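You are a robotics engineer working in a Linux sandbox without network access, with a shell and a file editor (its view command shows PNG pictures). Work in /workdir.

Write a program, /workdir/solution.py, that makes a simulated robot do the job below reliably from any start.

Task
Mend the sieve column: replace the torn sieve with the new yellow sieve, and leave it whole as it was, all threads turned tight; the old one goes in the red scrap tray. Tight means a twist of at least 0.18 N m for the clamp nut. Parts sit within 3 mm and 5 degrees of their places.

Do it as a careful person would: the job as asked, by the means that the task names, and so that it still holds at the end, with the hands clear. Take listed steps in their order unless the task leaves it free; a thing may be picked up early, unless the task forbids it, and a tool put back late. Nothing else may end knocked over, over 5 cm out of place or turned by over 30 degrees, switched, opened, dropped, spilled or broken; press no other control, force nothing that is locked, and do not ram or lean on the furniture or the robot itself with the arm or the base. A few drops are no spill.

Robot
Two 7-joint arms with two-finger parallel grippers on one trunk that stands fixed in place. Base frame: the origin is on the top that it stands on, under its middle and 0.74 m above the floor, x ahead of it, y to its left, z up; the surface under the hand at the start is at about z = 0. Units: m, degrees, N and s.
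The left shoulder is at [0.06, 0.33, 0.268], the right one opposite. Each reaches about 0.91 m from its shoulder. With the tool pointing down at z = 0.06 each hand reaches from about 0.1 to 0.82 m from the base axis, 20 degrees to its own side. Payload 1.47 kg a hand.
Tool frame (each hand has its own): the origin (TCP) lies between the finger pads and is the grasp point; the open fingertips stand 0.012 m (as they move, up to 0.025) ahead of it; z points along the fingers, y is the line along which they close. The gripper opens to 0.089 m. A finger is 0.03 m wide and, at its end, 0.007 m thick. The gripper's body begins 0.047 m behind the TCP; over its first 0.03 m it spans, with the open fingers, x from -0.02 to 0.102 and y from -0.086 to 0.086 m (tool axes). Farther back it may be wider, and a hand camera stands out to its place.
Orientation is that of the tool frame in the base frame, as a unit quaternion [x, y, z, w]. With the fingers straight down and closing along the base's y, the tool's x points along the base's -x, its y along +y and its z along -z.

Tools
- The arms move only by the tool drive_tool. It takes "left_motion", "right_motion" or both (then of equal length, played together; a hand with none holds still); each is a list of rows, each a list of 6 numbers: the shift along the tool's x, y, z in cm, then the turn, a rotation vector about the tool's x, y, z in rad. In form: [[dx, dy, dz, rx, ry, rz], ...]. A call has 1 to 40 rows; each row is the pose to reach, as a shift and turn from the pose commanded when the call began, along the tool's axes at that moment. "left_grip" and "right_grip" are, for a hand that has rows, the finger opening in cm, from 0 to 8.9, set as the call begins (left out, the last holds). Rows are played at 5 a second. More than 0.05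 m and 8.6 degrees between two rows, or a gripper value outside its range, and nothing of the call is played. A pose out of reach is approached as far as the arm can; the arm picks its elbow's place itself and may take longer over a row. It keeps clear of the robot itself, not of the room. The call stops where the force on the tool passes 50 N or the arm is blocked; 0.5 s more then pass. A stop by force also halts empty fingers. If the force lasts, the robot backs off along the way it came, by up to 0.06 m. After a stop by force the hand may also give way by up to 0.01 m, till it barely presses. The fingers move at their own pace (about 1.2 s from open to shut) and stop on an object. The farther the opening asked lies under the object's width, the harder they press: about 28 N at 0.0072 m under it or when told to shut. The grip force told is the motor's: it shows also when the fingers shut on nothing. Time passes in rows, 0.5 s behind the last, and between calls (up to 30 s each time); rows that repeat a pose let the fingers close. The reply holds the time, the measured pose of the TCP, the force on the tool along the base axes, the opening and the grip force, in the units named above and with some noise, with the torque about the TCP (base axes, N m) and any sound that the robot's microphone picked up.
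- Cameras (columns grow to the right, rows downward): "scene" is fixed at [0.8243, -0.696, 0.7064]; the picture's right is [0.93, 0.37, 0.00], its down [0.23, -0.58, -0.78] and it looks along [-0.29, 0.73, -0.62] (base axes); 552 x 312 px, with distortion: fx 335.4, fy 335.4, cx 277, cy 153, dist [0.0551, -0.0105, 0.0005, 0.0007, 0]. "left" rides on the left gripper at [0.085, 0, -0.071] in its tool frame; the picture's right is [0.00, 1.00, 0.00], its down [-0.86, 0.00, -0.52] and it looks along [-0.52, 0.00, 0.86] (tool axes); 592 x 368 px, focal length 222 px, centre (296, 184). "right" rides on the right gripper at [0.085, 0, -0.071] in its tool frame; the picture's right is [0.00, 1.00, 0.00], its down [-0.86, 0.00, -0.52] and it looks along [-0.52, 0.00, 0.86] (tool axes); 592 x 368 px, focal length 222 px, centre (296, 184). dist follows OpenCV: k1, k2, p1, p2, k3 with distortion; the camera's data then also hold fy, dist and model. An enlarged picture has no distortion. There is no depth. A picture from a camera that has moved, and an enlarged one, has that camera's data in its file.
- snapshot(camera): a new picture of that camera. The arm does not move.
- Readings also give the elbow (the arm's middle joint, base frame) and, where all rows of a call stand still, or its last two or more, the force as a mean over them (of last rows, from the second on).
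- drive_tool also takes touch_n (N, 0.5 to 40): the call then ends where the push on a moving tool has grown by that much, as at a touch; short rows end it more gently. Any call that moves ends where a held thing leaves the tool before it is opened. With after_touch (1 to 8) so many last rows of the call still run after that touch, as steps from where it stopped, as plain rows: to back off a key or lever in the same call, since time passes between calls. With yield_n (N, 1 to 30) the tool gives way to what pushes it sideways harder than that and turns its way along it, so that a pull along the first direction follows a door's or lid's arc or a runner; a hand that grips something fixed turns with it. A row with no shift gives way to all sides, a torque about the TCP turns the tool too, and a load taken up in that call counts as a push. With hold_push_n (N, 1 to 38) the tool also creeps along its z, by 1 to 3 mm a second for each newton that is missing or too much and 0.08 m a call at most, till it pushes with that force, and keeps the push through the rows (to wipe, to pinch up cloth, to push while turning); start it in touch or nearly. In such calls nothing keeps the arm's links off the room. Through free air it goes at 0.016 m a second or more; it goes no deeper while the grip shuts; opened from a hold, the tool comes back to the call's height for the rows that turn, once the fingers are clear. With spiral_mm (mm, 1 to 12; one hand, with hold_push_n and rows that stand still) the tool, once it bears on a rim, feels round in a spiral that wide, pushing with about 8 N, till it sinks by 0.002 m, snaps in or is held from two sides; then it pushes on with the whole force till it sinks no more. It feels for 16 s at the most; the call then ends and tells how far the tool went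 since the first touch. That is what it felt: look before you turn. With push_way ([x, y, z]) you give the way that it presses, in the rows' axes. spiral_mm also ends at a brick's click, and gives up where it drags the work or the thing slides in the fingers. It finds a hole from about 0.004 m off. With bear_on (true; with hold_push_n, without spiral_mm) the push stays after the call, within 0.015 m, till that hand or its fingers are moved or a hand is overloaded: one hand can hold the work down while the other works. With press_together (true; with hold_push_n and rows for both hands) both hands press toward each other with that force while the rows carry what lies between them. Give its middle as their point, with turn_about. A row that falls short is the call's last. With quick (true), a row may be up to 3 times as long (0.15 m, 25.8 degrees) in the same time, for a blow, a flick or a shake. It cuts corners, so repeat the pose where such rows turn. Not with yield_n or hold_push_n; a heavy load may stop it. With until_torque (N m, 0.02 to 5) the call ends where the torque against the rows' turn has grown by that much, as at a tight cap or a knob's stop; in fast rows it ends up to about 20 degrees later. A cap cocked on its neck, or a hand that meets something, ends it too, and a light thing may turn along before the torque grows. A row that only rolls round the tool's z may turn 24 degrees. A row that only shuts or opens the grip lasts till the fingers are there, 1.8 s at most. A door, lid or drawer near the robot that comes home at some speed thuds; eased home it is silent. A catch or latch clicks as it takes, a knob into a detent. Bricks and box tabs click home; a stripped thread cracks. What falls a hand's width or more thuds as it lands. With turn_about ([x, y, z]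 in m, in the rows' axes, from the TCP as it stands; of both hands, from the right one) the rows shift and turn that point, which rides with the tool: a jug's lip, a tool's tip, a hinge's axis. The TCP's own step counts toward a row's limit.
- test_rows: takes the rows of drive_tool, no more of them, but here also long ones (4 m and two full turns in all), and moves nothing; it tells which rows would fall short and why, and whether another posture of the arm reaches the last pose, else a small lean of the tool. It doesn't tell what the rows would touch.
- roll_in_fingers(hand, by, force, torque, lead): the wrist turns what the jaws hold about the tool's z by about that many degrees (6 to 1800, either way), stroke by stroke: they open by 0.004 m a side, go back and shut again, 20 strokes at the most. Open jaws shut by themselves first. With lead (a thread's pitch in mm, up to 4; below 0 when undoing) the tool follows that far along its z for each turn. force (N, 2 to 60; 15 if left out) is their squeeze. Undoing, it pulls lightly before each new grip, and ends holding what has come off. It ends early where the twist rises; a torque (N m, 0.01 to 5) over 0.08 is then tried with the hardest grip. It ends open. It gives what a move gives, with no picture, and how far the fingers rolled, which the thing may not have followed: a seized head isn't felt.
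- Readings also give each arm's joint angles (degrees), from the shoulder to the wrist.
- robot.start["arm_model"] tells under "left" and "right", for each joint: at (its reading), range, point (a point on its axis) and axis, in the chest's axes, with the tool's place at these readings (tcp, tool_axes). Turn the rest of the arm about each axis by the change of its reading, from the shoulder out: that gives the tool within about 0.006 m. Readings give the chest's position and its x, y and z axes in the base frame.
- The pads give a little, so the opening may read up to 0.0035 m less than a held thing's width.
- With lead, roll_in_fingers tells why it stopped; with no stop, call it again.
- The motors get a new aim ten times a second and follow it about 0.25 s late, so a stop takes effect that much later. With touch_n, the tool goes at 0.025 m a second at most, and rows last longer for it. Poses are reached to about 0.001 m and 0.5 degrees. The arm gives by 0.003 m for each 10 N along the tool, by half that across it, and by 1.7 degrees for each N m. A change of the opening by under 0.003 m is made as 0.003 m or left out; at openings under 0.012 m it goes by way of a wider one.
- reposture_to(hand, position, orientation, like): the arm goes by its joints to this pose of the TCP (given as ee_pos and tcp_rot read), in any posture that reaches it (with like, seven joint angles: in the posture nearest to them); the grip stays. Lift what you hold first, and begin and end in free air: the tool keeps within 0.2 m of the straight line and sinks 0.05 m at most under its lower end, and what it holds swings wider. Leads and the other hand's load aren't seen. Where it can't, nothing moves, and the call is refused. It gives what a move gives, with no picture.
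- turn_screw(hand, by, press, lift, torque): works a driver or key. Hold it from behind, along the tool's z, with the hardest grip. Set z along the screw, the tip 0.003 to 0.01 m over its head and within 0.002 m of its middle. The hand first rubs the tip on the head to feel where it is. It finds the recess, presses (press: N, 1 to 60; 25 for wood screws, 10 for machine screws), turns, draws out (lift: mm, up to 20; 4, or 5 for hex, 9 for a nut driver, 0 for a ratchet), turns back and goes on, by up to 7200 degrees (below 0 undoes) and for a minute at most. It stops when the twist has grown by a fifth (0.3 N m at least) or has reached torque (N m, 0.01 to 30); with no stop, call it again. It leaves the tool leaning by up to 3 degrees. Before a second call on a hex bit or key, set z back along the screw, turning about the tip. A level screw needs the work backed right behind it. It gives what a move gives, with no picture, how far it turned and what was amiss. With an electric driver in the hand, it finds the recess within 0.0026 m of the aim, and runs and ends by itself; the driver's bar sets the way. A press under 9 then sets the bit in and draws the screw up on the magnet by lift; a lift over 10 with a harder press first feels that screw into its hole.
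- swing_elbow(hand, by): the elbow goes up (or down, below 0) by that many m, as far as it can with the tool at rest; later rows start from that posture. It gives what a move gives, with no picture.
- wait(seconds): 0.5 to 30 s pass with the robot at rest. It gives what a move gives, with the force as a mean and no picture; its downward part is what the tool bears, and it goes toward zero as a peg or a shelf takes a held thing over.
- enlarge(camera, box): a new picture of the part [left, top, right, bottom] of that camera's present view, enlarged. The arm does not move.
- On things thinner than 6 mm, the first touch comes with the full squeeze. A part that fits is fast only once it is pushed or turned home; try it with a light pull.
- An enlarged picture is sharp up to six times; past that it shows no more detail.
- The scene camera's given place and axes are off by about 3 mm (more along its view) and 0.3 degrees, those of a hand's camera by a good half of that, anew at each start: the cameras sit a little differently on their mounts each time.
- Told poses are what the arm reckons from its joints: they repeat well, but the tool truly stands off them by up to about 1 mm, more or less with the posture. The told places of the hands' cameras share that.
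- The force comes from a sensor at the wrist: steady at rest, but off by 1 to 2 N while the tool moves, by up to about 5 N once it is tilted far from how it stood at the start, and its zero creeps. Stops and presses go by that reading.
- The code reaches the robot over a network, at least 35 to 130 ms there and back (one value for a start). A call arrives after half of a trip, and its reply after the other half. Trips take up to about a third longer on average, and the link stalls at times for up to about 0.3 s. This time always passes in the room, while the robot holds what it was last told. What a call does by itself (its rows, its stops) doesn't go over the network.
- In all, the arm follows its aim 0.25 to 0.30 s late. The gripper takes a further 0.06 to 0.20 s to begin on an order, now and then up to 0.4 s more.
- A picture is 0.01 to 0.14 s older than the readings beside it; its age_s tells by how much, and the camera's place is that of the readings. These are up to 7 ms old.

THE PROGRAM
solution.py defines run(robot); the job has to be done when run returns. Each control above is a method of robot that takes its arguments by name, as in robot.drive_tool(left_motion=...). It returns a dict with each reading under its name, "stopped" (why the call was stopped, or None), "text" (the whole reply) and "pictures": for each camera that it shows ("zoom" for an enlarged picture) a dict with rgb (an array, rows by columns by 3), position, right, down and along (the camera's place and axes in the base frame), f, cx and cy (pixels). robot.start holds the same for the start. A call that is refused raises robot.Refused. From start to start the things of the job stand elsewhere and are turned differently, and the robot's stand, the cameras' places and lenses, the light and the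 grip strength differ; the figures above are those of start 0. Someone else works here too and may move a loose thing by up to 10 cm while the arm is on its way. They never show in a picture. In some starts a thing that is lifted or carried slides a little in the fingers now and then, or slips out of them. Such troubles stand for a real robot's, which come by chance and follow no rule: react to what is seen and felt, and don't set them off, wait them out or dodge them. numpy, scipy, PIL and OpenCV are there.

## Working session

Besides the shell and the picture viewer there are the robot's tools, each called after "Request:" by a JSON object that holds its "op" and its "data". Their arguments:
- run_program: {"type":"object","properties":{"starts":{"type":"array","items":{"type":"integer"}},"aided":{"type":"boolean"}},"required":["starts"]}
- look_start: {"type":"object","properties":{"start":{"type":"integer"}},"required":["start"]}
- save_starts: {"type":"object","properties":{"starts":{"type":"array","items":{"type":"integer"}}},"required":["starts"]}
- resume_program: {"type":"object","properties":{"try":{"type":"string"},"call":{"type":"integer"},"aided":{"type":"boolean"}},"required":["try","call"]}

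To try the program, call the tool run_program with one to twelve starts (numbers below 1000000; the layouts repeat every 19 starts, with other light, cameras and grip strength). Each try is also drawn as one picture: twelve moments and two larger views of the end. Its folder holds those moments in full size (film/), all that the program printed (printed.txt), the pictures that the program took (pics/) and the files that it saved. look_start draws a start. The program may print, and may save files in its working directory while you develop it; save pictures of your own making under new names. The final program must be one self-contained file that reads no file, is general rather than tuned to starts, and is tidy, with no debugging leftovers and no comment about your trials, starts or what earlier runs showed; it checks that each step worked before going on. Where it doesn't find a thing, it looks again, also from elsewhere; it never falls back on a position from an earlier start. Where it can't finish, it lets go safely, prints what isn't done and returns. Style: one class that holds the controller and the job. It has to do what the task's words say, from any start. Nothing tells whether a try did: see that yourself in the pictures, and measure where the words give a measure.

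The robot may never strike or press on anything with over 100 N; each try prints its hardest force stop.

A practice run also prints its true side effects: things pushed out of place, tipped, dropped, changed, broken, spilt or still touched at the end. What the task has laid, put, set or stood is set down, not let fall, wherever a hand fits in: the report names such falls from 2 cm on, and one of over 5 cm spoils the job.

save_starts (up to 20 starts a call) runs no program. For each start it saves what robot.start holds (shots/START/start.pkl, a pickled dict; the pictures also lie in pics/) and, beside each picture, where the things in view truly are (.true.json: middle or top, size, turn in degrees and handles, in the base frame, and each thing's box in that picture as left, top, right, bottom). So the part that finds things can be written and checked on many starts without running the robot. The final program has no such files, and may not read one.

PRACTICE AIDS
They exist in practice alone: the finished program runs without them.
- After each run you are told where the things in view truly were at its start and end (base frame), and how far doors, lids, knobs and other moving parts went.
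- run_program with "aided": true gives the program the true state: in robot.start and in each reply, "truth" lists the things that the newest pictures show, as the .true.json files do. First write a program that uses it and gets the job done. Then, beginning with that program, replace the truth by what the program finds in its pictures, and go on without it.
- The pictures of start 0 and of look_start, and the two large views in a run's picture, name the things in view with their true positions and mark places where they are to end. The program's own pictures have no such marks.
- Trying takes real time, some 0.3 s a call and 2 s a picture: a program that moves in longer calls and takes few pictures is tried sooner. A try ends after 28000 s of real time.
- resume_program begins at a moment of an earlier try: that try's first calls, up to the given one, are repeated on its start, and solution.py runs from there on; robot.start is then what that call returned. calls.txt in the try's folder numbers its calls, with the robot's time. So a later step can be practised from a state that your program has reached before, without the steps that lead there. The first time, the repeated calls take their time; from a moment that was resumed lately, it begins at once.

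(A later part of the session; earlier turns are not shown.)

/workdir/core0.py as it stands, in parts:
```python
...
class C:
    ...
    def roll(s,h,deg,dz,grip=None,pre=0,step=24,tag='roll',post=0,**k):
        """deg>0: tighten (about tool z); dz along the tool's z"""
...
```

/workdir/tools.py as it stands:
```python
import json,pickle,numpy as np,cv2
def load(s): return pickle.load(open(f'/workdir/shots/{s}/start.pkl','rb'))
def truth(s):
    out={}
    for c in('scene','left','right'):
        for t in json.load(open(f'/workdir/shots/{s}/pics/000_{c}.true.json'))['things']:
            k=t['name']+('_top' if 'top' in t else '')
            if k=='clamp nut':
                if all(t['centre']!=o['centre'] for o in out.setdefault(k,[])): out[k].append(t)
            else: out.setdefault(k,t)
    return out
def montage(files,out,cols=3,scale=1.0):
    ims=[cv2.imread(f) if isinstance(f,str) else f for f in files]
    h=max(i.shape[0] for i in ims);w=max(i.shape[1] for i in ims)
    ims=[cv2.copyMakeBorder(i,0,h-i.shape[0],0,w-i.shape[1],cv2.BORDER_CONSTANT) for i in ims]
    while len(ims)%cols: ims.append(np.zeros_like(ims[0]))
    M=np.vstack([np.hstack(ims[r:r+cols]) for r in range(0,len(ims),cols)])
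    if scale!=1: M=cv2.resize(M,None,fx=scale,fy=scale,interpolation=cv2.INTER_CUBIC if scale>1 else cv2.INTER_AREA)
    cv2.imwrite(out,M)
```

```bash
cd /workdir && ls runs && ls runs/011_start19 runs/011_start19/pics && cat runs/011_start19/log.txt | head -60 && cat shots/0/pics/000_scene.true.json | head -c 5000
```

```text
002_start1
003_start1
004_start1
005_start1
006_start1
007_start2
007_start3
007_start4
007_start5
008_start1
009_start1
010_start1
011_start19
011_start20
011_start21
011_start22
011_start23
011_start24
011_start25
011_start26
011_start27
011_start28
011_start29
011_start30
012_start20
012_start24
012_start27
012_start30
runs/011_start19:
calls.txt
film
film.png
log.txt
pics
printed.txt
solution.py

runs/011_start19/pics:
000_left.json
000_left.png
000_right.json
000_right.png
000_scene.json
000_scene.png
001_zoom.json
001_zoom.png
003_left.json
003_left.png
005_right.json
005_right.png
006_scene.json
006_scene.png
010_right.json
010_right.png
011_zoom.json
011_zoom.png
012_zoom.json
012_zoom.png
015_right.json
015_right.png
016_zoom.json
016_zoom.png
017_zoom.json
017_zoom.png
020_zoom.json
020_zoom.png
023_zoom.json
023_zoom.png
024_scene.json
024_scene.png
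029_left.json
029_left.png
030_zoom.json
030_zoom.png
033_left.json
033_left.png
034_zoom.json
034_zoom.png
036_left.json
036_left.png
037_zoom.json
037_zoom.png
038_scene.json
038_scene.png
041_scene.json
041_scene.png
045_scene.json
045_scene.png
046_zoom.json
046_zoom.png
048_scene.json
048_scene.png
051_scene.json
051_scene.png
054_scene.json
054_scene.png
059_scene.json
059_scene.png
061_scene.json
061_scene.png
065_scene.json
065_scene.png
067_scene.json
067_scene.png
070_scene.json
070_scene.png
073_scene.json
073_scene.png
077_scene.json
077_scene.png
079_scene.json
079_scene.png
083_scene.json
083_scene.png
085_scene.json
085_scene.png
088_scene.json
088_scene.png
091_scene.json
091_scene.png
095_scene.json
095_scene.png
097_scene.json
097_scene.png
101_scene.json
101_scene.png
103_scene.json
103_scene.png
106_scene.json
106_scene.png
109_scene.json
109_scene.png
113_scene.json
113_scene.png
115_scene.json
115_scene.png
118_scene.json
118_scene.png
120_scene.json
120_scene.png
123_scene.json
123_scene.png
126_scene.json
126_scene.png
130_scene.json
130_scene.png
Y start 0.0 [0.55, 0.29, 0.021] 85.0 0 inhand [-179.2  165.2  368.8] 85 0.0887
go left [0.47 0.24 0.33] 15 err [-0.1  1.2  0.5] [31.3, -11.9, -16.9, 112.1, -3.6, 79.6, -150.0] [0.0579, 0.3491, 0.5651]
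go right [ 0.47 -0.24  0.33] 345 err [ 0.1 -0.8  0.2] [62.2, -16.4, -43.1, 112.0, -11.4, 80.5, -142.7] [0.07, -0.3868, 0.5601]
Y over 3.4 [0.55, 0.29, 0.021] 85.0 0 inhand [-90.9  25.7 308.9] 70 0.0887
go left [0.32 0.42 0.34] 59 err [0.1 1.8 0.1] [11.8, -43.3, -20.3, 132.1, -13.5, 89.3, -124.5] [-0.0979, 0.382, 0.515]
go right [ 0.599 -0.101  0.26 ] 155 err [ 0.6 -0.2 -0.1] [59.1, 30.1, -49.1, 81.5, 22.4, 78.8, 34.5] [0.1851, -0.1991, 0.5042]
go right [ 0.599 -0.101  0.26 ] 335 err [0.  0.3 0.3] [38.0, 23.0, -19.1, 82.8, 7.5, 75.4, -136.7] [0.1969, -0.245, 0.518]
go right [ 0.5711 -0.1608  0.235 ] 108 err [-0.1 -0.3  0. ] [68.5, 21.9, -58.7, 99.3, 19.7, 70.0, 76.5] [0.151, -0.2209, 0.5301]
go right [ 0.5711 -0.1608  0.235 ] 288 err [-0.8  0.4 -0.5] [46.1, 14.6, -31.1, 99.9, 8.0, 67.7, -95.6] [0.161, -0.264, 0.5401]
Y col 27.7 [0.55, 0.29, 0.021] 85.0 0 inhand [  -6.7 -264.6  319.5] 26 0.0887
go right [ 0.32 -0.42  0.34] 290 err [ 0.   0.3 -0.2] [31.8, -49.8, -30.6, 131.2, -23.0, 94.2, -100.6] [-0.0912, -0.4548, 0.4922]
go left [0.55 0.29 0.3 ] 90 err [-1.   0.5  0.9] [16.4, 2.5, -12.1, 102.0, 0.6, 75.9, -86.1] [0.1239, 0.3221, 0.5589]
go left [0.55 0.29 0.11] 100 err [-0.7 -0.2  0.2] [15.3, 13.2, -11.1, 121.4, 3.9, 45.9, -78.4] [0.1759, 0.309, 0.5411]
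Y hover 35.9 [0.55, 0.29, 0.021] 85.0 0 inhand [-0.4 -1.1 89.2] 345 0.0848
go left [0.55 0.29 0.11] 180 err [-0.8  0.2  0.2] [22.9, 13.7, -19.0, 121.4, 6.3, 46.0, 0.0] [0.1751, 0.2998, 0.541]
Y hover 38.8 [0.55, 0.29, 0.021] 85.0 0 inhand [ 1.2  0.  89.2] 265 0.0848
go left [0.55 0.29 0.11] 270 err [-0.9  0.   0.7] [35.3, 15.0, -31.8, 121.5, 11.1, 46.3, 86.4] [0.173, 0.2839, 0.5402]
Y hover 41.9 [0.55, 0.29, 0.021] 85.0 0 inhand [ 0.3  0.9 89.7] 175 0.0848
Y pre 41.9 [0.55, 0.29, 0.021] 85.0 0 inhand [ 0.3  0.9 89.7] 175 0.0848
go left [0.55 0.29 0.1 ] 90 err [-0.7  0.  -0.2] [14.1, 14.2, -9.8, 122.1, 3.7, 44.0, -88.4] [0.1799, 0.3089, 0.5391]
Y pre2 47.2 [0.55, 0.29, 0.021] 85.0 0 inhand [-0.2 -0.7 78.8] 355 0.0848
go left [0.55  0.29  0.035] 90 err [-0.6 -0.1  0.1] [12.9, 22.0, -8.2, 123.6, 5.4, 34.7, -89.6] [0.2162, 0.302, 0.52]
Y grip 53.0 [0.55, 0.29, 0.021] 85.0 0 inhand [-0.2 -0.6 14.3] 355 0.0596
go left [0.55 0.29 0.08] 90 err [-0.8 -0.1 -0.1] [13.2, 16.4, -8.7, 122.8, 3.7, 41.1, -88.3] [0.1909, 0.3069, 0.5342]
Y carry0 54.3 [0.55, 0.289, 0.066] 85.0 0 inhand [ 0.9 -0.8 13.9] 355 0.0596
go left [0.55 0.29 0.25] 90 err [-0.5  0.   0.8] [13.0, 3.4, -8.6, 109.2, 0.6, 67.6, -86.2] [0.1289, 0.3218, 0.5569]
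go left [0.45 0.2  0.25] 90 err [-0.8  0.8  0.4] [19.2, -12.1, -0.8, 126.0, -0.1, 66.2, -71.9] [0.0511, 0.3338, 0.5658]
Y carry2 58.5 [0.449, 0.201, 0.236] 85.0 0 inhand [-0.2  0.2 14.4] 355 0.0596
go left [0.55 0.29 0.2 ] 90 err [-0.5  0.5 -0.3] [12.5, 5.7, -8.2, 114.9, 1.0, 59.5, -86.5] [0.141, 0.3201, 0.5542]
go left [0.55  0.29  0.043] 90 err [-0.6  0.1  0.3] [13.8, 21.0, -9.2, 123.6, 5.6, 35.8, -89.7] [0.2111, 0.3011, 0.5231]
Y carry4 62.6 [0.55, 0.29, 0.029] 85.0 0 inhand [ 0.1 -0.6 14.3] 355 0.0596
STOP 64.3 stopped in row 5 (left hand): the force on the tool changed by as much as was asked; the commanded pose now lies on the row's line, as far along as the tool got 0.0596
go left [0.55  0.29  0.029] 90 err [-0.6  0.   6.5] [13.6, 22.0, -8.9, 123.7, 5.9, 34.7, -89.9] [0.2151, 0.3012, 0.5201]
go left [0.5494 0.29   0.1   ] 90 err [-0.8  0.  -0.5] [14.0, 14.1, -9.6, 122.2, 3.4, 44.0, -88.1] [0.1802, 0.3091, 0.54]
Y pre 67.8 [0.55, 0.29, 0.021] 85.0 0 inhand [-0.  -1.6 78.5] 355 0.0848
go left [0.55 0.29 0.1 ] 90 err [ 0.4 -0.1 -0.1] [13.9, 14.4, -9.6, 121.8, 3.4, 44.2, -88.1] [0.1809, 0.3091, 0.5391]
Y pre2 68.7 [0.55, 0.29, 0.021] 85.0 0 inhand [-0.1  0.2 78.9] 355 0.0848
go left [0.55  0.29  0.035] 90 err [-0.2 -0.5 -0.1] [12.8, 22.1, -8.1, 123.5, 5.3, 34.7, -89.5] [0.2161, 0.3021, 0.5201]
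Y grip 74.5 [0.55, 0.29, 0.021] 85.0 0 inhand [-0.5 -0.3 14. ] 355 0.0596
go left [0.55 0.29 0.08] 90 err [-0.6  0.4 -0.3] [13.0, 16.5, -8.6, 122.7, 3.7, 41.1, -88.4] [0.191, 0.308, 0.5341]
Y carry0 75.7 [0.55, 0.29, 0.066] 85.0 0 inhand [ 0.4 -0.6 13.7] 355 0.0596
go left [0.55 0.29 0.25] 90 err [ 0.2  0.3 -0.3] [12.8, 3.6, -8.4, 109.1, 0.6, 67.6, -86.2] [0.1299, 0.322, 0.557]
go left [0.45 0.2  0.25] 90 err [-0.5  0.5  0.1] [19.0, -12.0, -0.6, 126.0, -0.1, 66.1, -71.9] [0.051, 0.3341, 0.5661]
Y carry2 79.7 [0.45, 0.201, 0.236] 85.0 0 inhand [-0.5 -0.5 14.1] 355 0.0596
go left [0.55 0.29 0.2 ] 90 err [ 0.7  0.3 -0.6] [12.3, 6.0, -8.0, 114.7, 1.0, 59.5, -86.5] [0.1419, 0.3199, 0.5539]
go left [0.55  0.29  0.043] 90 err [-0.4  0.3 -0.8] [13.8, 21.2, -9.2, 123.6, 5.7, 35.8, -89.8] [0.2119, 0.301, 0.5231]
Y carry4 83.9 [0.55, 0.29, 0.028] 85.0 0 inhand [ 0.3 -0.4 14.2] 355 0.0596
STOP 85.7 stopped in row 5 (left hand): the force on the tool changed by as much as was asked; the commanded pose now lies on the row's line, as far along as the tool got 0.0596
go left [0.55  0.29  0.029] 90 err [ 0.5 -0.2  6.2] [13.6, 22.3, -8.9, 123.4, 5.9, 34.8, -89.9] [0.2171, 0.301, 0.5199]
go left [0.5505 0.2898 0.1   ] 90 err [-1.5  0.3 -0.1] [13.9, 14.1, -9.6, 122.1, 3.4, 44.1, -88.2] [0.1801, 0.3091, 0.5401]
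Y pre 88.9 [0.55, 0.29, 0.021] 85.0 0 inhand [ 0.1 -1.2 78.9] 355 0.0848
go left [0.55 0.29 0.1 ] 90 err [ 0.3  0.3 -0.2] [13.9, 14.4, -9.6, 121.8, 3.4, 44.2, -88.2] [0.1809, 0.309, 0.5389]
Y pre2 89.9 [0.55, 0.29, 0.021] 85.0 0 inhand [ 0.3  0.1 78.8] 355 0.0848
go left [0.55  0.29  0.035] 90 err [-0.6 -0.4 -0.3] [12.8, 22.1, -8.0, 123.6, 5.3, 34.7, -89.5] [0.2161, 0.3018, 0.52]
Y grip 95.7 [0.55, 0.29, 0.021] 85.0 0 inhand [-0.4 -0.6 13.9] 355 0.0596
go left [0.55 0.29 0.08] 90 err [-0.9  0.4  0. ] [13.0, 16.4, -8.6, 122.8, 3.7, 41.2, -88.4] [0.1909, 0.308, 0.534]
Y carry0 96.8 [0.55, 0.291, 0.066] 85.0 0 inhand [-0.6 -0.9 14. ] 355 0.0596
go left [0.55 0.29 0.25] 90 err [-0.6  0.2 -0.2] [12.8, 3.5, -8.4, 109.2, 0.6, 67.6, -86.2] [0.1299, 0.3219, 0.557]
go left [0.45 0.2  0.25] 90 err [-0.7  0.6  0.1] [19.0, -12.0, -0.6, 126.0, -0.1, 66.1, -72.0] [0.051, 0.334, 0.566]
Y carry2 100.8 [0.449, 0.201, 0.236] 85.0 0 inhand [-0.4  0.3 14.1] 355 0.0596
{"time_s": 0.0, "things": [{"name": "sieve clamp", "centre": [0.599, -0.101, 0.091], "size": [0.18, 0.096, 0.183], "yaw": 65.0, "tilt": 0, "foot_top_z": [0.0, 0.183], "box": [246, 158, 316, 238]}, {"name": "white fines pan", "centre": [0.599, -0.101, 0.029], "size": [0.06, 0.06, 0.03], "yaw": 65.0, "tilt": 0, "foot_top_z": [0.014, 0.044], "box": [271, 200, 293, 213]}, {"name": "blue sieve", "centre": [0.599, -0.101, 0.053], "size": [0.06, 0.06, 0.03], "yaw": 65.0, "tilt": 0, "foot_top_z": [0.038, 0.068], "box": [271, 194, 293, 207]}, {"name": "green sieve", "centre": [0.599, -0.101, 0.077], "size": [0.06, 0.06, 0.03], "yaw": 65.0, "tilt": 0, "foot_top_z": [0.062, 0.092], "box": [271, 189, 293, 201]}, {"name": "yellow sieve", "centre": [0.55, 0.29, 0.021], "size": [0.06, 0.06, 0.03], "yaw": 85.0, "tilt": 0, "foot_top_z": [0.006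, 0.036], "box": [300, 118, 317, 134]}, {"name": "red sieve", "centre": [0.599, -0.101, 0.125], "size": [0.06, 0.06, 0.03], "yaw": 65.0, "tilt": 0, "foot_top_z": [0.11, 0.14], "box": [271, 174, 294, 187]}, {"name": "sieve cover", "centre": [0.599, -0.101, 0.146], "size": [0.059, 0.059, 0.023], "yaw": 65.0, "tilt": 0, "foot_top_z": [0.135, 0.158], "box": [272, 165, 294, 181]}, {"name": "clamp bar", "centre": [0.599, -0.101, 0.164], "size": [0.164, 0.024, 0.01], "yaw": 65.0, "tilt": 0, "foot_top_z": [0.159, 0.169], "box": [253, 150, 308, 185]}, {"name": "clamp nut", "centre": [0.571, -0.161, 0.179], "size": [0.028, 0.027, 0.021], "yaw": 65.0, "tilt": 0, "foot_top_z": [0.169, 0.19], "box": [256, 165, 268, 178]}, {"name": "clamp nut", "centre": [0.626, -0.041, 0.179], "size": [0.028, 0.027, 0.021], "yaw": 65.0, "tilt": 0, "foot_top_z": [0.169, 0.19], "box": [295, 142, 306, 154]}, {"name": "torn sieve", "centre": [0.599, -0.101, 0.101], "size": [0.06, 0.06, 0.03], "yaw": 65.0, "tilt": 0, "foot_top_z": [0.086, 0.116], "box": [271, 181, 294, 194]}, {"name": "red scrap tray", "top": [0.547, -0.3, 0.004], "size": [0.128, 0.128], "yaw": 95.0}, {"name": "leaflet", "centre": [0.23, -0.013, 0.133], "size": [0.42, 0.193, 0.265], "yaw": 95.0, "tilt": 0, "foot_top_z": [0.0, 0.265], "box": [100, 55, 238, 213]}, {"name": "drying pan", "centre": [0.31, -0.315, 0.012], "size": [0.081, 0.083, 0.023], "yaw": -79.0, "tilt": 0, "foot_top_z": [0.0, 0.023], "box": [126, 219, 161, 249]}, {"name": "red scrap tray", "centre": [0.547, -0.3, 0.015], "size": [0.14, 0.14, 0.03], "yaw": 95.0, "tilt": 0, "foot_top_z": [0.0, 0.03], "box": [190, 226, 267, 296]}]}
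```

```bash
cd /workdir; python -c "
import tools
d='runs/011_start19/pics/'
tools.montage([d+x+'.png' for x in ['001_zoom','003_left','005_right','010_right','011_zoom','015_right','020_zoom','029_left','030_zoom']],'v/m1.png',3,1.0)
"; cat runs/011_start19/pics/010_right.json; cat runs/011_start19/pics/011_zoom.json; cat runs/011_start19/pics/001_zoom.json; cat runs/011_start19/pics/000_scene.json
```

```text
{"position": [0.6778, -0.1365, 0.3315], "right": [-0.421, -0.9071, 0.0069], "down": [-0.7748, 0.3635, 0.5173], "along": [-0.4717, 0.2124, -0.8558], "f": 221.8, "cx": 296.0, "cy": 184.0, "age_s": 0.124}{"position": [0.6777, -0.1363, 0.3316], "right": [-0.4199, -0.9076, 0.0067], "down": [-0.7753, 0.3625, 0.5173], "along": [-0.4719, 0.212, -0.8558], "f": 1382.4, "cx": -249.3, "cy": 180.9, "age_s": 0.11}{"position": [1.0132, -0.6477, 0.636], "right": [0.7963, 0.6048, 0.0], "down": [0.3228, -0.425, -0.8457], "along": [-0.5115, 0.6734, -0.5337], "f": 1134.2, "cx": 276.1, "cy": 34.9, "age_s": 0.129}{"position": [1.0132, -0.6477, 0.636], "right": [0.7963, 0.6048, 0.0], "down": [0.3228, -0.425, -0.8457], "along": [-0.5115, 0.6734, -0.5337], "f": 364.6, "cx": 277.0, "cy": 153.0, "fy": 364.6, "dist": [0.0551, -0.0105, 0.0005, 0.0007, 0], "model": "radial", "age_s": 0.106}
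```

View /workdir/v/m1.png

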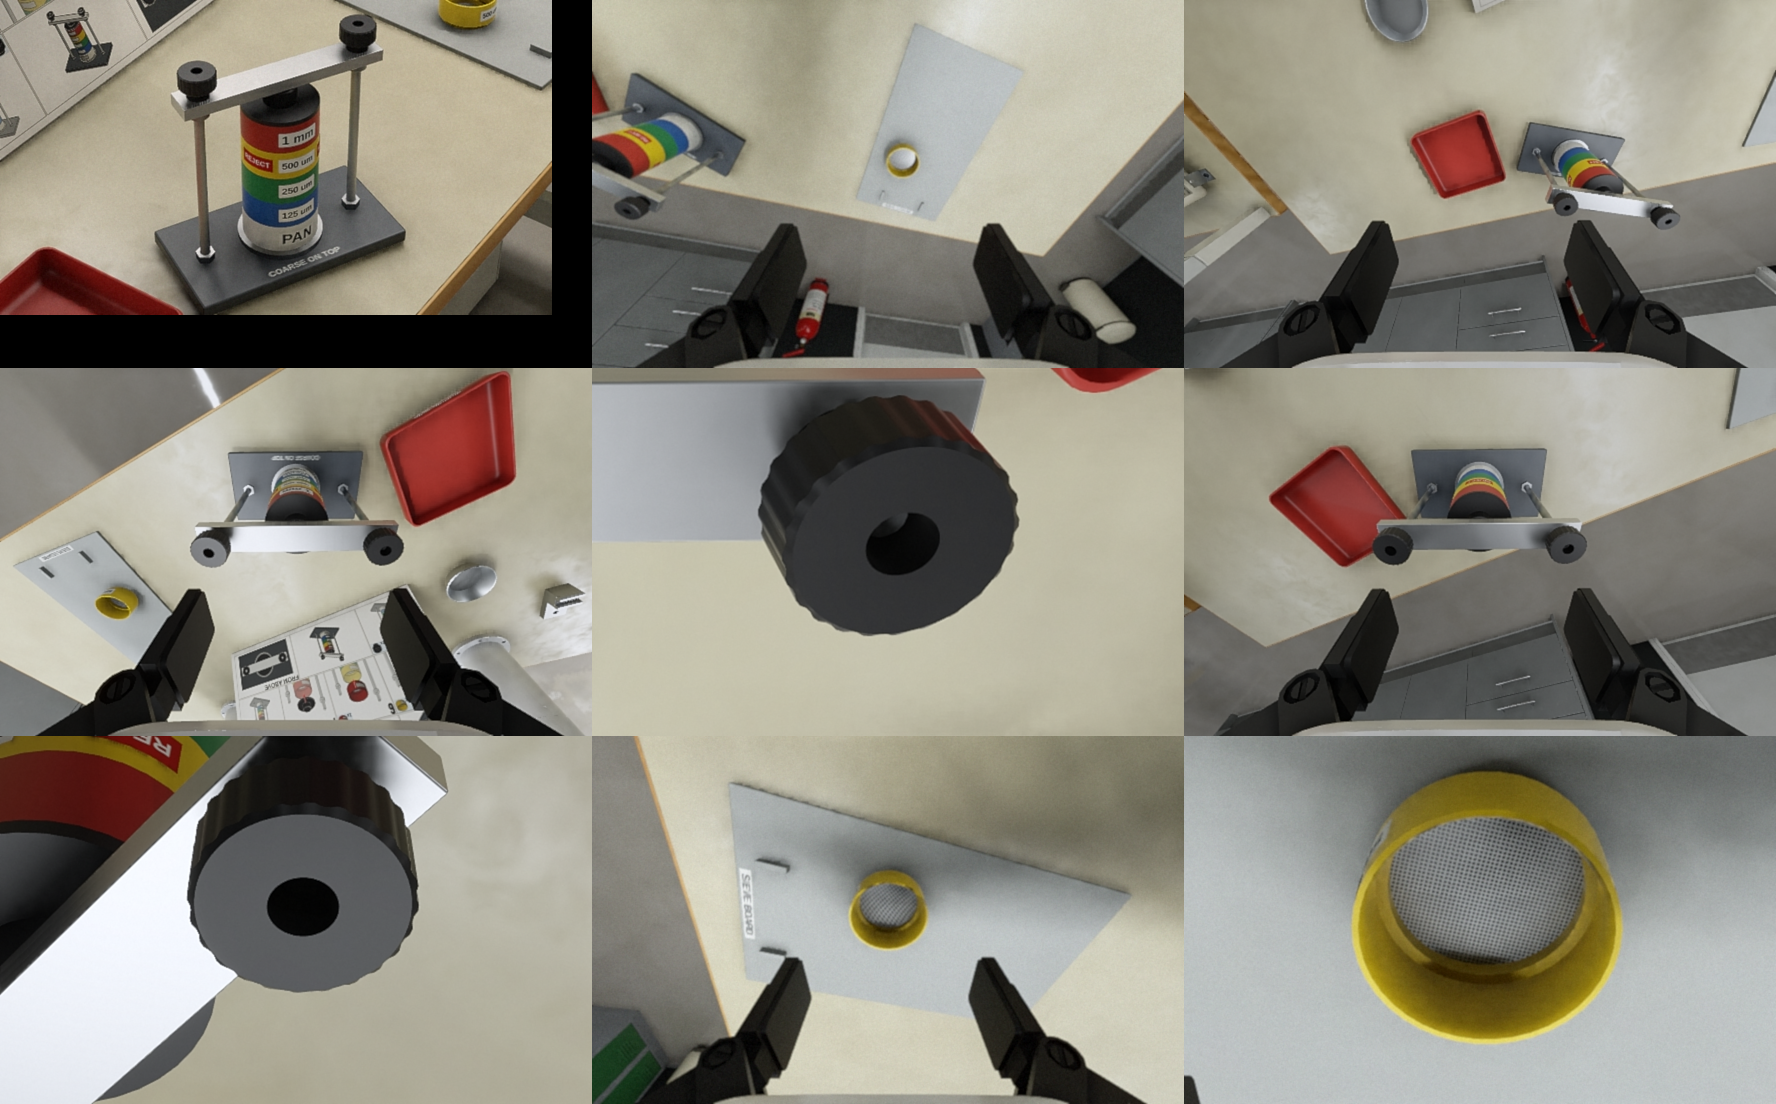

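```bash
cd /workdir && python -c "
import tools,numpy as np
for s in range(19):
    t=tools.truth(s); c=np.array(t['sieve clamp']['centre'][:2]); y=np.radians(t['sieve clamp']['yaw']); a=.066*np.array([np.cos(y),np.sin(y)])
    L=np.array([.06,.33]);R=np.array([.06,-.33]);n=np.linalg.norm
    print(s,c,t['sieve clamp']['yaw'],'L %.3f %.3f R %.3f %.3f'%(n(c-L),max(n(c+a-L),n(c-a-L)),n(c-R),max(n(c+a-R),n(c-a-R))),'torn z',t.get('torn sieve',{}).get('centre',[0]*3)[2],'Y',t['yellow sieve']['centre'][:2],'T',t['red scrap tray']['centre'][:2],'leaf',t['leaflet']['centre'][:2],t['leaflet']['yaw'], sorted(set(t)-{'sieve clamp','white fines pan','blue sieve','green sieve','yellow sieve','red sieve','sieve cover','clamp bar','clamp nut','torn sieve','red scrap tray','red scrap tray_top','leaflet','drying pan'}))
"
python -c "
import tools
d='runs/006_start1/pics/'
import glob
fs=[glob.glob(d+'%03d_*.png'%i)[0] for i in (32,80,41,83,89,99,103,104,109)]
print(fs)
tools.montage(fs,'v/m1.png',3,1.0)
"
```

```text
0 [ 0.599 -0.101] 65.0 L 0.690 0.709 R 0.586 0.636 torn z 0.101 Y [0.55, 0.29] T [0.547, -0.3] leaf [0.23, -0.013] 95.0 []
1 [0.535 0.098] 138.0 L 0.529 0.592 R 0.639 0.650 torn z 0.101 Y [0.508, 0.324] T [0.493, -0.278] leaf [0.21, 0.023] 97.0 []
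2 [ 0.511 -0.116] 35.0 L 0.634 0.649 R 0.499 0.564 torn z 0.101 Y [0.476, 0.295] T [0.486, -0.31] leaf [0.187, -0.02] 94.0 []
3 [0.488 0.15 ] 148.0 L 0.464 0.530 R 0.643 0.657 torn z 0.101 Y [0.485, 0.357] T [0.501, -0.218] leaf [0.174, 0.059] 90.0 ['support block']
['runs/006_start1/pics/032_zoom.png', 'runs/006_start1/pics/080_zoom.png', 'runs/006_start1/pics/041_zoom.png', 'runs/006_start1/pics/083_zoom.png', 'runs/006_start1/pics/089_left.png', 'runs/006_start1/pics/099_left.png', 'runs/006_start1/pics/103_zoom.png', 'runs/006_start1/pics/104_zoom.png', 'runs/006_start1/pics/109_zoom.png']Traceback (most recent call last):
  File "<string>", line 6, in <module>
    print(s,c,t['sieve clamp']['yaw'],'L %.3f %.3f R %.3f %.3f'%(n(c-L),max(n(c+a-L),n(c-a-L)),n(c-R),max(n(c+a-R),n(c-a-R))),'torn z',t.get('torn sieve',{}).get('centre',[0]*3)[2],'Y',t['yellow sieve']['centre'][:2],'T',t['red scrap tray']['centre'][:2],'leaf',t['leaflet']['centre'][:2],t['leaflet']['yaw'], sorted(set(t)-{'sieve clamp','white fines pan','blue sieve','green sieve','yellow sieve','red sieve','sieve cover','clamp bar','clamp nut','torn sieve','red scrap tray','red scrap tray_top','leaflet','drying pan'}))
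                                                                                                                                                                                                                             ~^^^^^^^^^^^^^^^^^^
KeyError: 'red scrap tray'
```

View /workdir/v/m1.png

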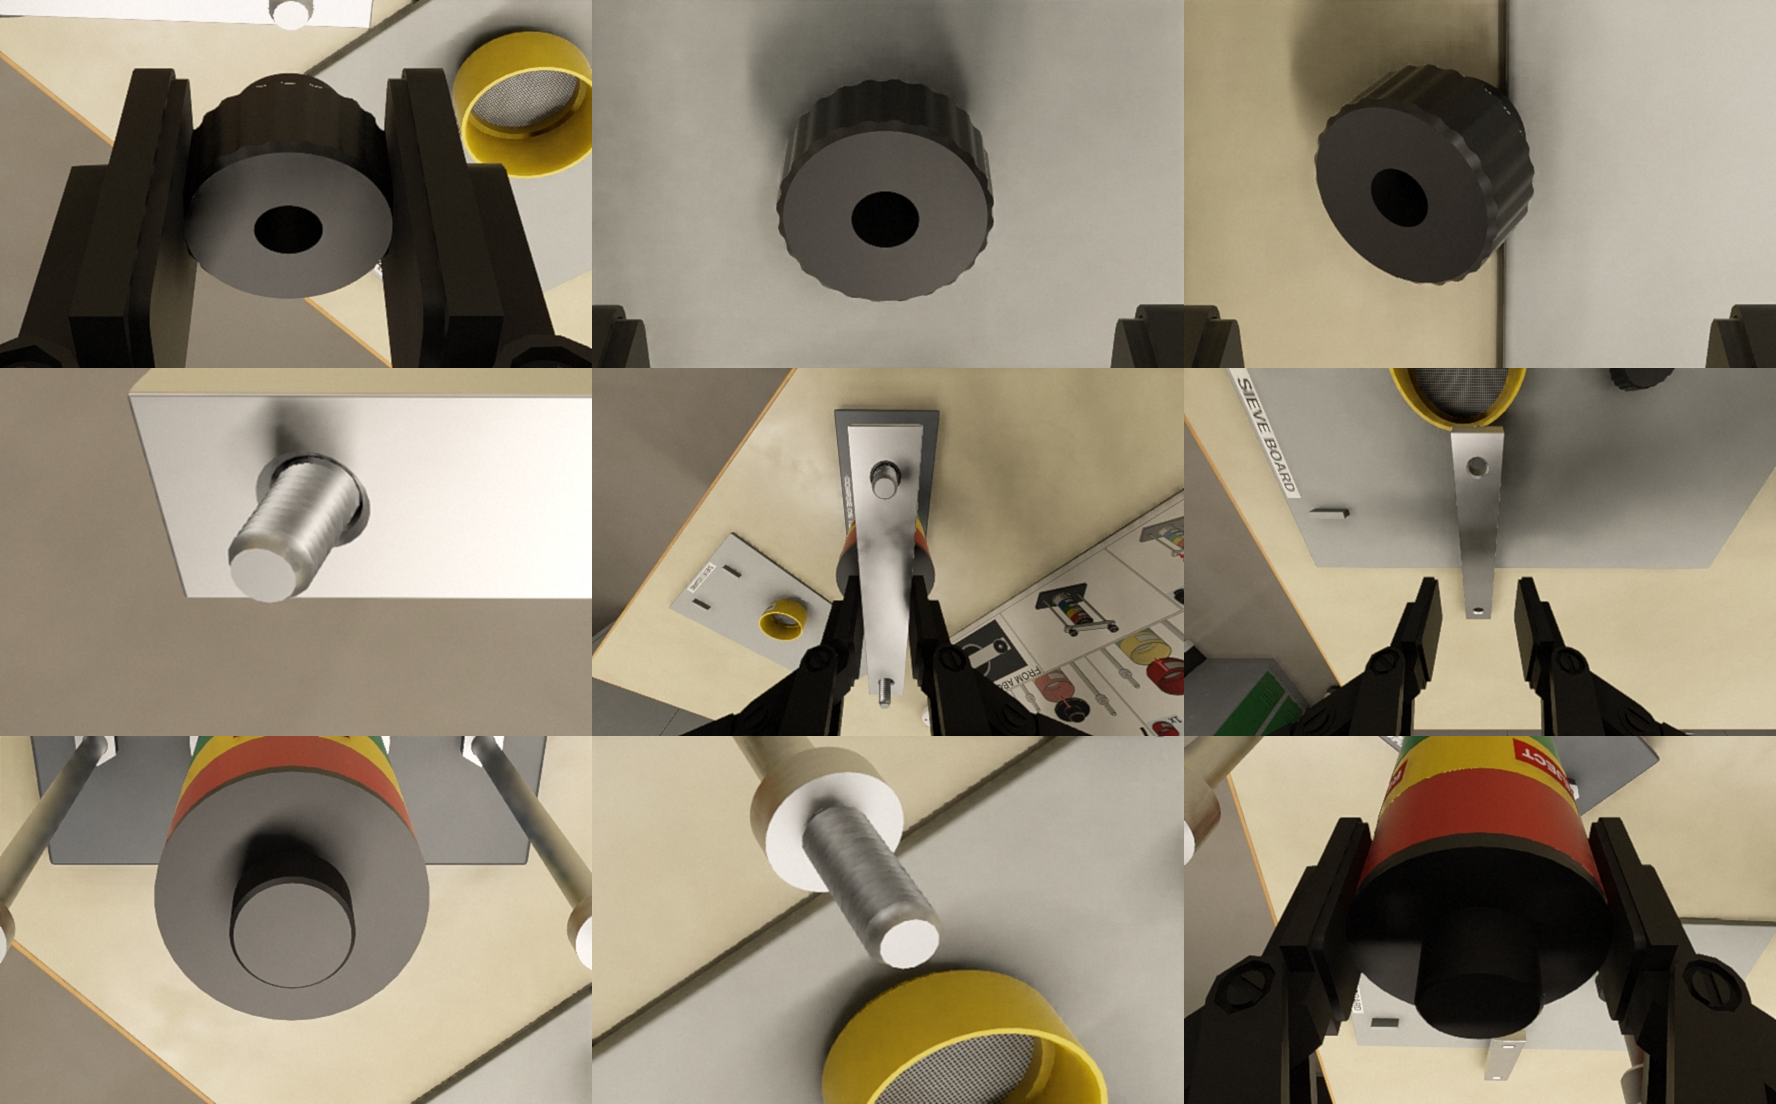

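```bash
cd /workdir && cat > p1.py <<'EOF'
"""Mends the sieve column: takes the clamp apart, swaps the torn sieve, builds it up again."""
from collections import namedtuple
from itertools import product
from types import SimpleNamespace

import cv2
import numpy as np
from scipy import ndimage
from scipy.spatial.transform import Rotation

norm = np.linalg.norm
UP = np.array([0., 0., 1.])


# ---------------------------------------------------------------- poses (4 x 4 matrices)

def pose(position=(0, 0, 0), yaw=0.):
    T = np.eye(4)
    T[:3, :3] = Rotation.from_euler('z', yaw, degrees=True).as_matrix()
    T[:3, 3] = position
    return T


def turned(axis, degrees):
    T = np.eye(4)
    T[:3, :3] = Rotation.from_rotvec(np.radians(degrees) * np.array(axis, float)).as_matrix()
    return T


def small_move(d):
    """The pose of a shift d[:3] and a rotation vector d[3:]."""
    T = np.eye(4)
    T[:3, :3] = cv2.Rodrigues(np.array(d[3:6], float))[0]
    T[:3, 3] = d[:3]
    return T


def shifted(T, by):
    moved = T.copy()
    moved[:3, 3] += by
    return moved


def inverse(T):
    inv = np.eye(4)
    inv[:3, :3] = T[:3, :3].T
    inv[:3, 3] = -T[:3, :3].T @ T[:3, 3]
    return inv


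def apply(T, points):
    return np.asarray(points) @ T[:3, :3].T + T[:3, 3]


def heading(v):
    return np.degrees(np.arctan2(v[1], v[0]))


def wrap(degrees, period=360.):
    return (degrees + period / 2) % period - period / 2


def tilt(T):
    return np.degrees(np.arccos(np.clip(T[2, 2], -1, 1)))


# ---------------------------------------------------------------- shapes (lists of solids)

Solid = namedtuple('Solid', 'centre half bore')


def box(x, y, z):
    low, high = np.array([x, y, z], float).T
    return Solid((low + high) / 2, (high - low) / 2, None)


def tube(radius, low, high, bore=0., x=0.):
    return Solid(np.array([x, 0., (low + high) / 2]), np.array([radius, radius, (high - low) / 2]), bore)


def ring(radius, z, x=0.):
    """A circular edge with no body."""
    return tube(radius, z, z, radius, x)


def raised(shape, z):
    return [s._replace(centre=s.centre + z * UP) for s in shape]


def gripper(opening):
    """The hand in the tool frame: the two fingers first, then the body, the camera and the wrist."""
    tip = fingertip(opening)
    half = opening / 2
    fingers = [box((-.016, .016), sorted((side * half, side * (half + thick))), (tip - back, tip - front))
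               for thick, front, back in ((.007, 0, .016), (.013, .016, .055)) for side in (-1, 1)]
    links = [box((-.016, .016), sorted((side * half, side * (half + .042))), (-.075, tip - .05))
             for side in (-1, 1)]
    return fingers + links + [box((-.02, .02), (-.05, .05), (-.08, -.047)),
                              box((-.06, .04), (-.045, .045), (-.25, -.08)),
                              box((.068, .105), (-.021, .021), (-.105, -.058)),
                              box((.04, .09), (-.021, .021), (-.14, -.085))]


def fingertip(opening):
    """How far the fingertips stand ahead of the TCP."""
    return float(np.interp(opening, (.028, .045, .06, .075, .089), (.025, .024, .021, .017, .012)))


def chord(p, d, radius):
    """Where the rays p + t d enter and leave an endless cylinder about z."""
    a = np.maximum((d[:, :2] ** 2).sum(1), 1e-12)
    b = (p[:, :2] * d[:, :2]).sum(1) / a
    square = b * b - ((p[:, :2] ** 2).sum(1) - radius ** 2) / a
    root = np.where(square > 0, np.sqrt(np.abs(square)), -1e3)
    return -b - root, -b + root


def hidden(shape, points, eye, grow):
    """Which points the shape, grown by so much, hides from the eye."""
    d = eye - points
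    d[np.abs(d) < 1e-9] = 1e-9
    hit = np.zeros(len(points), bool)
    for s in shape:
        half = s.half + grow
        if s.half[2] == 0 or half.min() <= 0:
            continue
        p = points - s.centre
        t0, t1 = (-half - p) / d, (half - p) / d
        near, far = np.minimum(t0, t1).max(1).clip(0), np.maximum(t0, t1).min(1).clip(max=1)
        if s.bore is not None:
            enter, leave = chord(p, d, half[0])
            near, far = np.maximum(near, enter), np.minimum(far, leave)
        if s.bore:
            enter, leave = chord(p, d, s.bore - grow)
            far = np.where((enter <= near) & (leave >= far), -1, far)
        hit |= near < far
    return hit


def distance(shape, points):
    """The distance of each point from the shape, below zero inside it."""
    best = np.full(len(points), np.inf)
    for s in shape:
        p = np.abs(points - s.centre)
        if s.bore is None:
            q = p - s.half
        else:
            r = np.hypot(p[:, 0], p[:, 1])
            q = np.c_[np.maximum(r - s.half[0], s.bore - r if s.bore else -1), p[:, 2] - s.half[2]]
        best = np.minimum(best, norm(q.clip(0), axis=1) + q.max(1).clip(max=0))
    return best


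def outline(shape, eye, spacing=.002):
    """Points on the shape's edges and on its contours as seen from the eye, with their tangents."""
    points, tangents = [], []

    def line(a, b):
        n = int(np.clip(norm(b - a) / spacing, 2, 60))
        points.append(a + np.outer((np.arange(n) + .5) / n, b - a))
        tangents.append(np.tile((b - a) / norm(b - a), (n, 1)))

    for s in shape:
        if s.bore is None:
            for along, u, v in product(range(3), (-1, 1), (-1, 1)):
                line(*(s.centre + s.half * np.roll((end, u, v), along) for end in (-1, 1)))
            continue
        for r, z in product({s.half[0], s.bore} - {0}, {-s.half[2], s.half[2]}):
            a = np.linspace(0, 2 * np.pi, int(np.clip(2 * np.pi * r / spacing, 20, 90)), endpoint=False)
            points.append(s.centre + np.c_[r * np.cos(a), r * np.sin(a), np.full(len(a), z)])
            tangents.append(np.c_[-np.sin(a), np.cos(a), 0 * a])
        to_eye = (eye - s.centre)[:2]
        if s.half[2] > 0 and norm(to_eye) > s.half[0]:
            for a in np.arctan2(to_eye[1], to_eye[0]) + np.arccos(s.half[0] / norm(to_eye)) * np.array([-1, 1]):
                side = s.centre + s.half[0] * np.array([np.cos(a), np.sin(a), 0])
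                line(side - s.half[2] * UP, side + s.half[2] * UP)
    return np.vstack(points), np.vstack(tangents)


# ---------------------------------------------------------------- pictures

def make_view(picture, camera, mount, blockers):
    """A picture with its camera model; blockers are the (shape, pose) pairs that may hide things in it."""
    told = np.eye(4)
    u, _, vt = np.linalg.svd(np.array([picture['right'], picture['down'], picture['along']], float).T)
    told[:3, :3], told[:3, 3] = u @ vt, picture['position']
    rgb = np.asarray(picture['rgb'], np.float32)
    return SimpleNamespace(
        camera=camera, told=told, T=told @ small_move(mount), blockers=blockers, rgb=rgb, blurs={},
        f=np.array([picture['f'], picture.get('fy', picture['f'])]), dist=picture.get('dist'),
        centre=np.array([picture['cx'], picture['cy']]) - .5, size=np.array(rgb.shape[1::-1]))


def to_pixels(view, local):
    """Pixel places of points given in the camera's frame."""
    xy = local[..., :2] / np.maximum(local[..., 2:], 1e-3)
    if view.dist is not None:
        k1, k2, p1, p2, k3 = view.dist
        x, y = np.moveaxis(xy.clip(-1.3, 1.3), -1, 0)
        r = x * x + y * y
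        radial = 1 + r * (k1 + r * (k2 + r * k3))
        xy = np.stack([x * radial + 2 * p1 * x * y + p2 * (r + 2 * x * x),
                       y * radial + 2 * p2 * x * y + p1 * (r + 2 * y * y)], -1)
    return xy * view.f + view.centre


def project(view, points):
    return to_pixels(view, apply(inverse(view.T), points))


def in_sight(view, points, pixels, border=2):
    seen = ((pixels > border) & (pixels < view.size - 1 - border)).all(-1)
    for shape, T in view.blockers:
        back = inverse(T)
        seen[seen] = ~hidden(shape, apply(back, points[seen]), apply(back, view.T[:3, 3]), .001)
    return seen


def lookup(image, pixels):
    """The image's values at these pixel places, interpolated."""
    flat = pixels.reshape(-1, 2).clip(-1e4, 1e4).astype(np.float32)
    grid = np.pad(flat, ((0, -len(flat) % 1024 or 1024), (0, 0))).reshape(-1, 1024, 2)
    values = cv2.remap(image, grid, None, cv2.INTER_LINEAR, borderMode=cv2.BORDER_REPLICATE)
    return values.reshape(grid.size // 2, -1)[:len(flat)].reshape(pixels.shape[:-1] + image.shape[2:])


def blurred(view, pixels):
    """The picture on a logarithmic scale, which brings out dark edges, blurred by about so much."""
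    level = max(0, round(np.log2(pixels / .6)))
    if level not in view.blurs:
        view.blurs[level] = cv2.GaussianBlur(np.log(view.rgb + 30), (0, 0), .6 * 2 ** level)
    return view.blurs[level]


def visible_edges(view, shape, T, spacing=.002):
    """The shape's edge points that the view shows: in its own frame, as pixels, and their normals."""
    eye = apply(inverse(T), view.T[:3, 3])
    points, tangents = outline(shape, eye, spacing)
    world = apply(T, points)
    pixels = project(view, world)
    along = project(view, apply(T, points + 1e-4 * tangents)) - pixels
    along /= norm(along, axis=1, keepdims=True) + 1e-12
    seen = in_sight(view, world, pixels) & ~hidden(shape, points, eye, -.0002)
    return points[seen], pixels[seen], np.c_[-along[:, 1], along[:, 0]][seen]


def match_edges(view, shape, T, reach):
    """Looks up to `reach` metres across each edge of the shape for the picture's edge there."""
    points, pixels, normals = visible_edges(view, shape, T)
    if len(points) < 4:
        return None
    scale = view.f[0] / apply(inverse(view.T) @ T, points)[:, 2]
    step = np.maximum(reach * scale / 8, .35)
    across = np.outer(step, np.arange(-9, 10))[:, :, None, None] * normals[:, None, None]
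    sideways = np.outer(np.maximum(step, .8), (-1.5, 0, 1.5))[:, None, :, None] * normals[:, None, None, ::-1] * (1, -1)
    profile = lookup(blurred(view, .7 * np.median(step)), pixels[:, None, None] + across + sideways).mean(2)
    contrast = np.sqrt(((profile[:, 2:] - profile[:, :-2]) ** 2).mean(2)) / np.minimum(step, 1)[:, None]
    before, middle, after = contrast[:, :-2], contrast[:, 1:-1], contrast[:, 2:]
    offsets = np.arange(-7, 8)
    merit = ((middle >= before) & (middle > after)) * middle / (middle + .15) * np.exp(-offsets ** 2 / 50)
    pick = np.arange(len(points)), merit.argmax(1)
    fine = (after - before)[pick] / (2 * (2 * middle - before - after)[pick] + 1e-9)
    offset = (offsets[pick[1]] + fine.clip(-.5, .5)) * step
    strength = np.clip((middle[pick] * (merit[pick] > 0) - .03) / .09, 0, 1)
    return SimpleNamespace(view=view, points=points, normals=normals, found=pixels + offset[:, None] * normals,
                           strength=strength, scale=scale, off=np.abs(offset))


def fit(views, shape, T, freedom, reach=.004, mount=None):
    """Moves the shape till its edges lie on those of the pictures.

    `freedom` tells how far it may be off along and about the base axes (m, rad). With `mount`, the error of
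    the camera's mount is fitted too. Returns the pose, the share of the edges that were found, and the mount.
    """
    spread = np.r_[freedom, MOUNT_ERROR if mount is not None else np.zeros(6)]
    free = np.flatnonzero(spread)
    state = np.r_[np.zeros(6), mount if mount is not None else np.zeros(6)]

    def placed(x):
        moved = small_move(x) @ shifted(T, -T[:3, 3])
        return shifted(moved, T[:3, 3])

    def misses(x, matches):
        at = placed(x)
        cameras = (m.view.T if mount is None else m.view.told @ small_move(x[6:]) for m in matches)
        return np.concatenate([((to_pixels(m.view, apply(inverse(camera) @ at, m.points)) - m.found)
                                * m.normals).sum(1) for m, camera in zip(matches, cameras)])

    reaches = [reach] + [reach * .6 ** i for i in range(12) if reach * .6 ** i > FINEST] + [FINEST] * 2
    for now in reaches:
        matches = [m for m in (match_edges(v, shape, placed(state), now) for v in views) if m]
        if not matches:
            return T, 0., mount
        strength, scale = (np.concatenate([getattr(m, key) for m in matches]) for key in ('strength', 'scale'))
        noise = np.hypot(.3, scale * now / 6)
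        miss = misses(state, matches) / noise
        slopes = np.array([(misses(state + 1e-6 * np.eye(12)[i], matches) / noise - miss) / 1e-6 for i in free]).T
        change = np.zeros(len(free))
        for _ in range(5):
            weight = .2 * strength / (1 + (miss + slopes @ change) ** 2 / 2)
            change = -np.linalg.solve((slopes.T * weight) @ slopes + np.diag(spread[free] ** -2.),
                                      (slopes.T * weight) @ miss + state[free] / spread[free] ** 2)
        state[free] += change
        if mount is not None:
            for view in views:
                view.T = view.told @ small_move(state[6:])
    close = np.abs(misses(state, matches)) < np.hypot(.9, scale * .0005)
    return placed(state), float((strength * close).sum() / (len(close) + 4)), state[6:]


FINEST = .0009
MOUNT_ERROR = [.002] * 3 + [.004] * 3
EOF
cat > vt.py <<'EOF'
import json,glob,sys,numpy as np,cv2,tools
import p1
from p1 import *
np.set_printoptions(precision=4,suppress=True,linewidth=170)
CAM=np.eye(4); CAM[:3,:3]=np.array([[0,1,0],[-.8572,0,-.515],[-.515,0,.8572]]).T; CAM[:3,3]=[.085,0,-.071]
def lv(run,n,op=None,mount=np.zeros(6),cam=None):
    f=sorted(glob.glob(f'/workdir/{run}/pics/{n:03d}_{cam or "*"}.png'))[0]
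    p=json.load(open(f[:-4]+'.json')); p['rgb']=cv2.imread(f)[:,:,::-1]
    v=make_view(p,cam,mount,[])
    v.tool=v.told@inverse(CAM)
    if op is not None: v.blockers=[(gripper(op)[:7],v.tool)]
    return v
def draw(v,items,k=2,spacing=.001):
    im=cv2.resize(np.clip(255*(v.rgb/255)**.7,0,255).astype(np.uint8)[:,:,::-1],None,fx=k,fy=k,interpolation=cv2.INTER_CUBIC)
    for i,(sh,T) in enumerate(items):
        for u in visible_edges(v,sh,T,spacing)[1]:
            cv2.circle(im,tuple(int(x) for x in np.round(((u+.5)*k-.5)*16)),16,[(255,0,255),(0,255,0),(255,255,0)][i%3],-1,cv2.LINE_AA,4)
    return im
def show(T): return '%s yaw %.2f tilt %.2f'%(T[:3,3],heading(T[:3,0]),tilt(T))
EOF
cat > t1.py <<'EOF'
from vt import *
NUT=[tube(.0138,.008,.020,.0043),ring(.013,.021),ring(.0043,.021),tube(.008,0,.008)]
BAR=[box((-.082,.082),(-.012,.012),(0,.01))]
SIEVE=[tube(.03,.006,.03,.028),tube(.0275,0,.006,.025)]
COL=[box((-.09,.09),(-.048,.048),(0,.014))]+[tube(.004,.014,.183,x=x) for x in(-.066,.066)]+[tube(.008,.154,.159,x=x) for x in(-.066,.066)]+[tube(.03,z,z+.024) for z in(.02,.044,.068,.092,.116)]+[tube(.0295,.14,.145),tube(.012,.145,.158)]+raised(BAR,.159)
for x in(-.066,.066): COL+=[s._replace(centre=s.centre+[x,0,.169]) for s in NUT]
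import time
ims=[]
for s in range(19,31):
    t=tools.truth(s-19)['sieve clamp']; T=pose([*t['centre'][:2],0],t['yaw'])
    run=f'runs/011_start{s}'
    ns=[int(f.split('/')[-1][:3]) for f in sorted(glob.glob(run+'/pics/*.png'))]
    vs=[lv(run,n,.089) for n in (10,11,12,15,16,17,20,23)]
    t0=time.time()
    T1,sc,m=fit(vs,COL,T,[.01,.01,0,0,0,.05],.004,np.zeros(6))
    print(s,np.round((T1-T)[:3,3]*1e3,2),round(wrap(heading(T1[:3,0])-t['yaw']),2),round(sc,2),np.round(m[:3]*1e3,2),np.round(np.degrees(m[3:]),2),round(time.time()-t0,1))
    if s==19: ims=[draw(v,[(COL,T1)],k) for v,k in zip(vs,(3,1,1,3,1,1,1,1))]
tools.montage([ims[0][150:886,500:1388],ims[3][150:886,500:1388]],'v/a.png',2)
tools.montage([ims[i] for i in(1,2,4,5,6,7)],'v/b.png',3)
tools.montage(['v/a.png','v/b.png'],'v/m1.png',1)
EOF
python t1.py
```

```text
19 [-0.35 -0.52  0.  ] 0.64 0.82 [-1.12  0.32 -0.15] [-0.05  0.19 -0.03] 1.0Traceback (most recent call last):
  File "/workdir/t1.py", line 13, in <module>
    vs=[lv(run,n,.089) for n in (10,11,12,15,16,17,20,23)]
        ~~^^^^^^^^^^^^
  File "/workdir/vt.py", line 7, in lv
    f=sorted(glob.glob(f'/workdir/{run}/pics/{n:03d}_{cam or "*"}.png'))[0]
      ~~~~~~~~~~~~~~~~~~~~~~~~~~~~~~~~~~~~~~~~~~~~~~~~~~~~~~~~~~~~~~~~~~^^^
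IndexError: list index out of range
```

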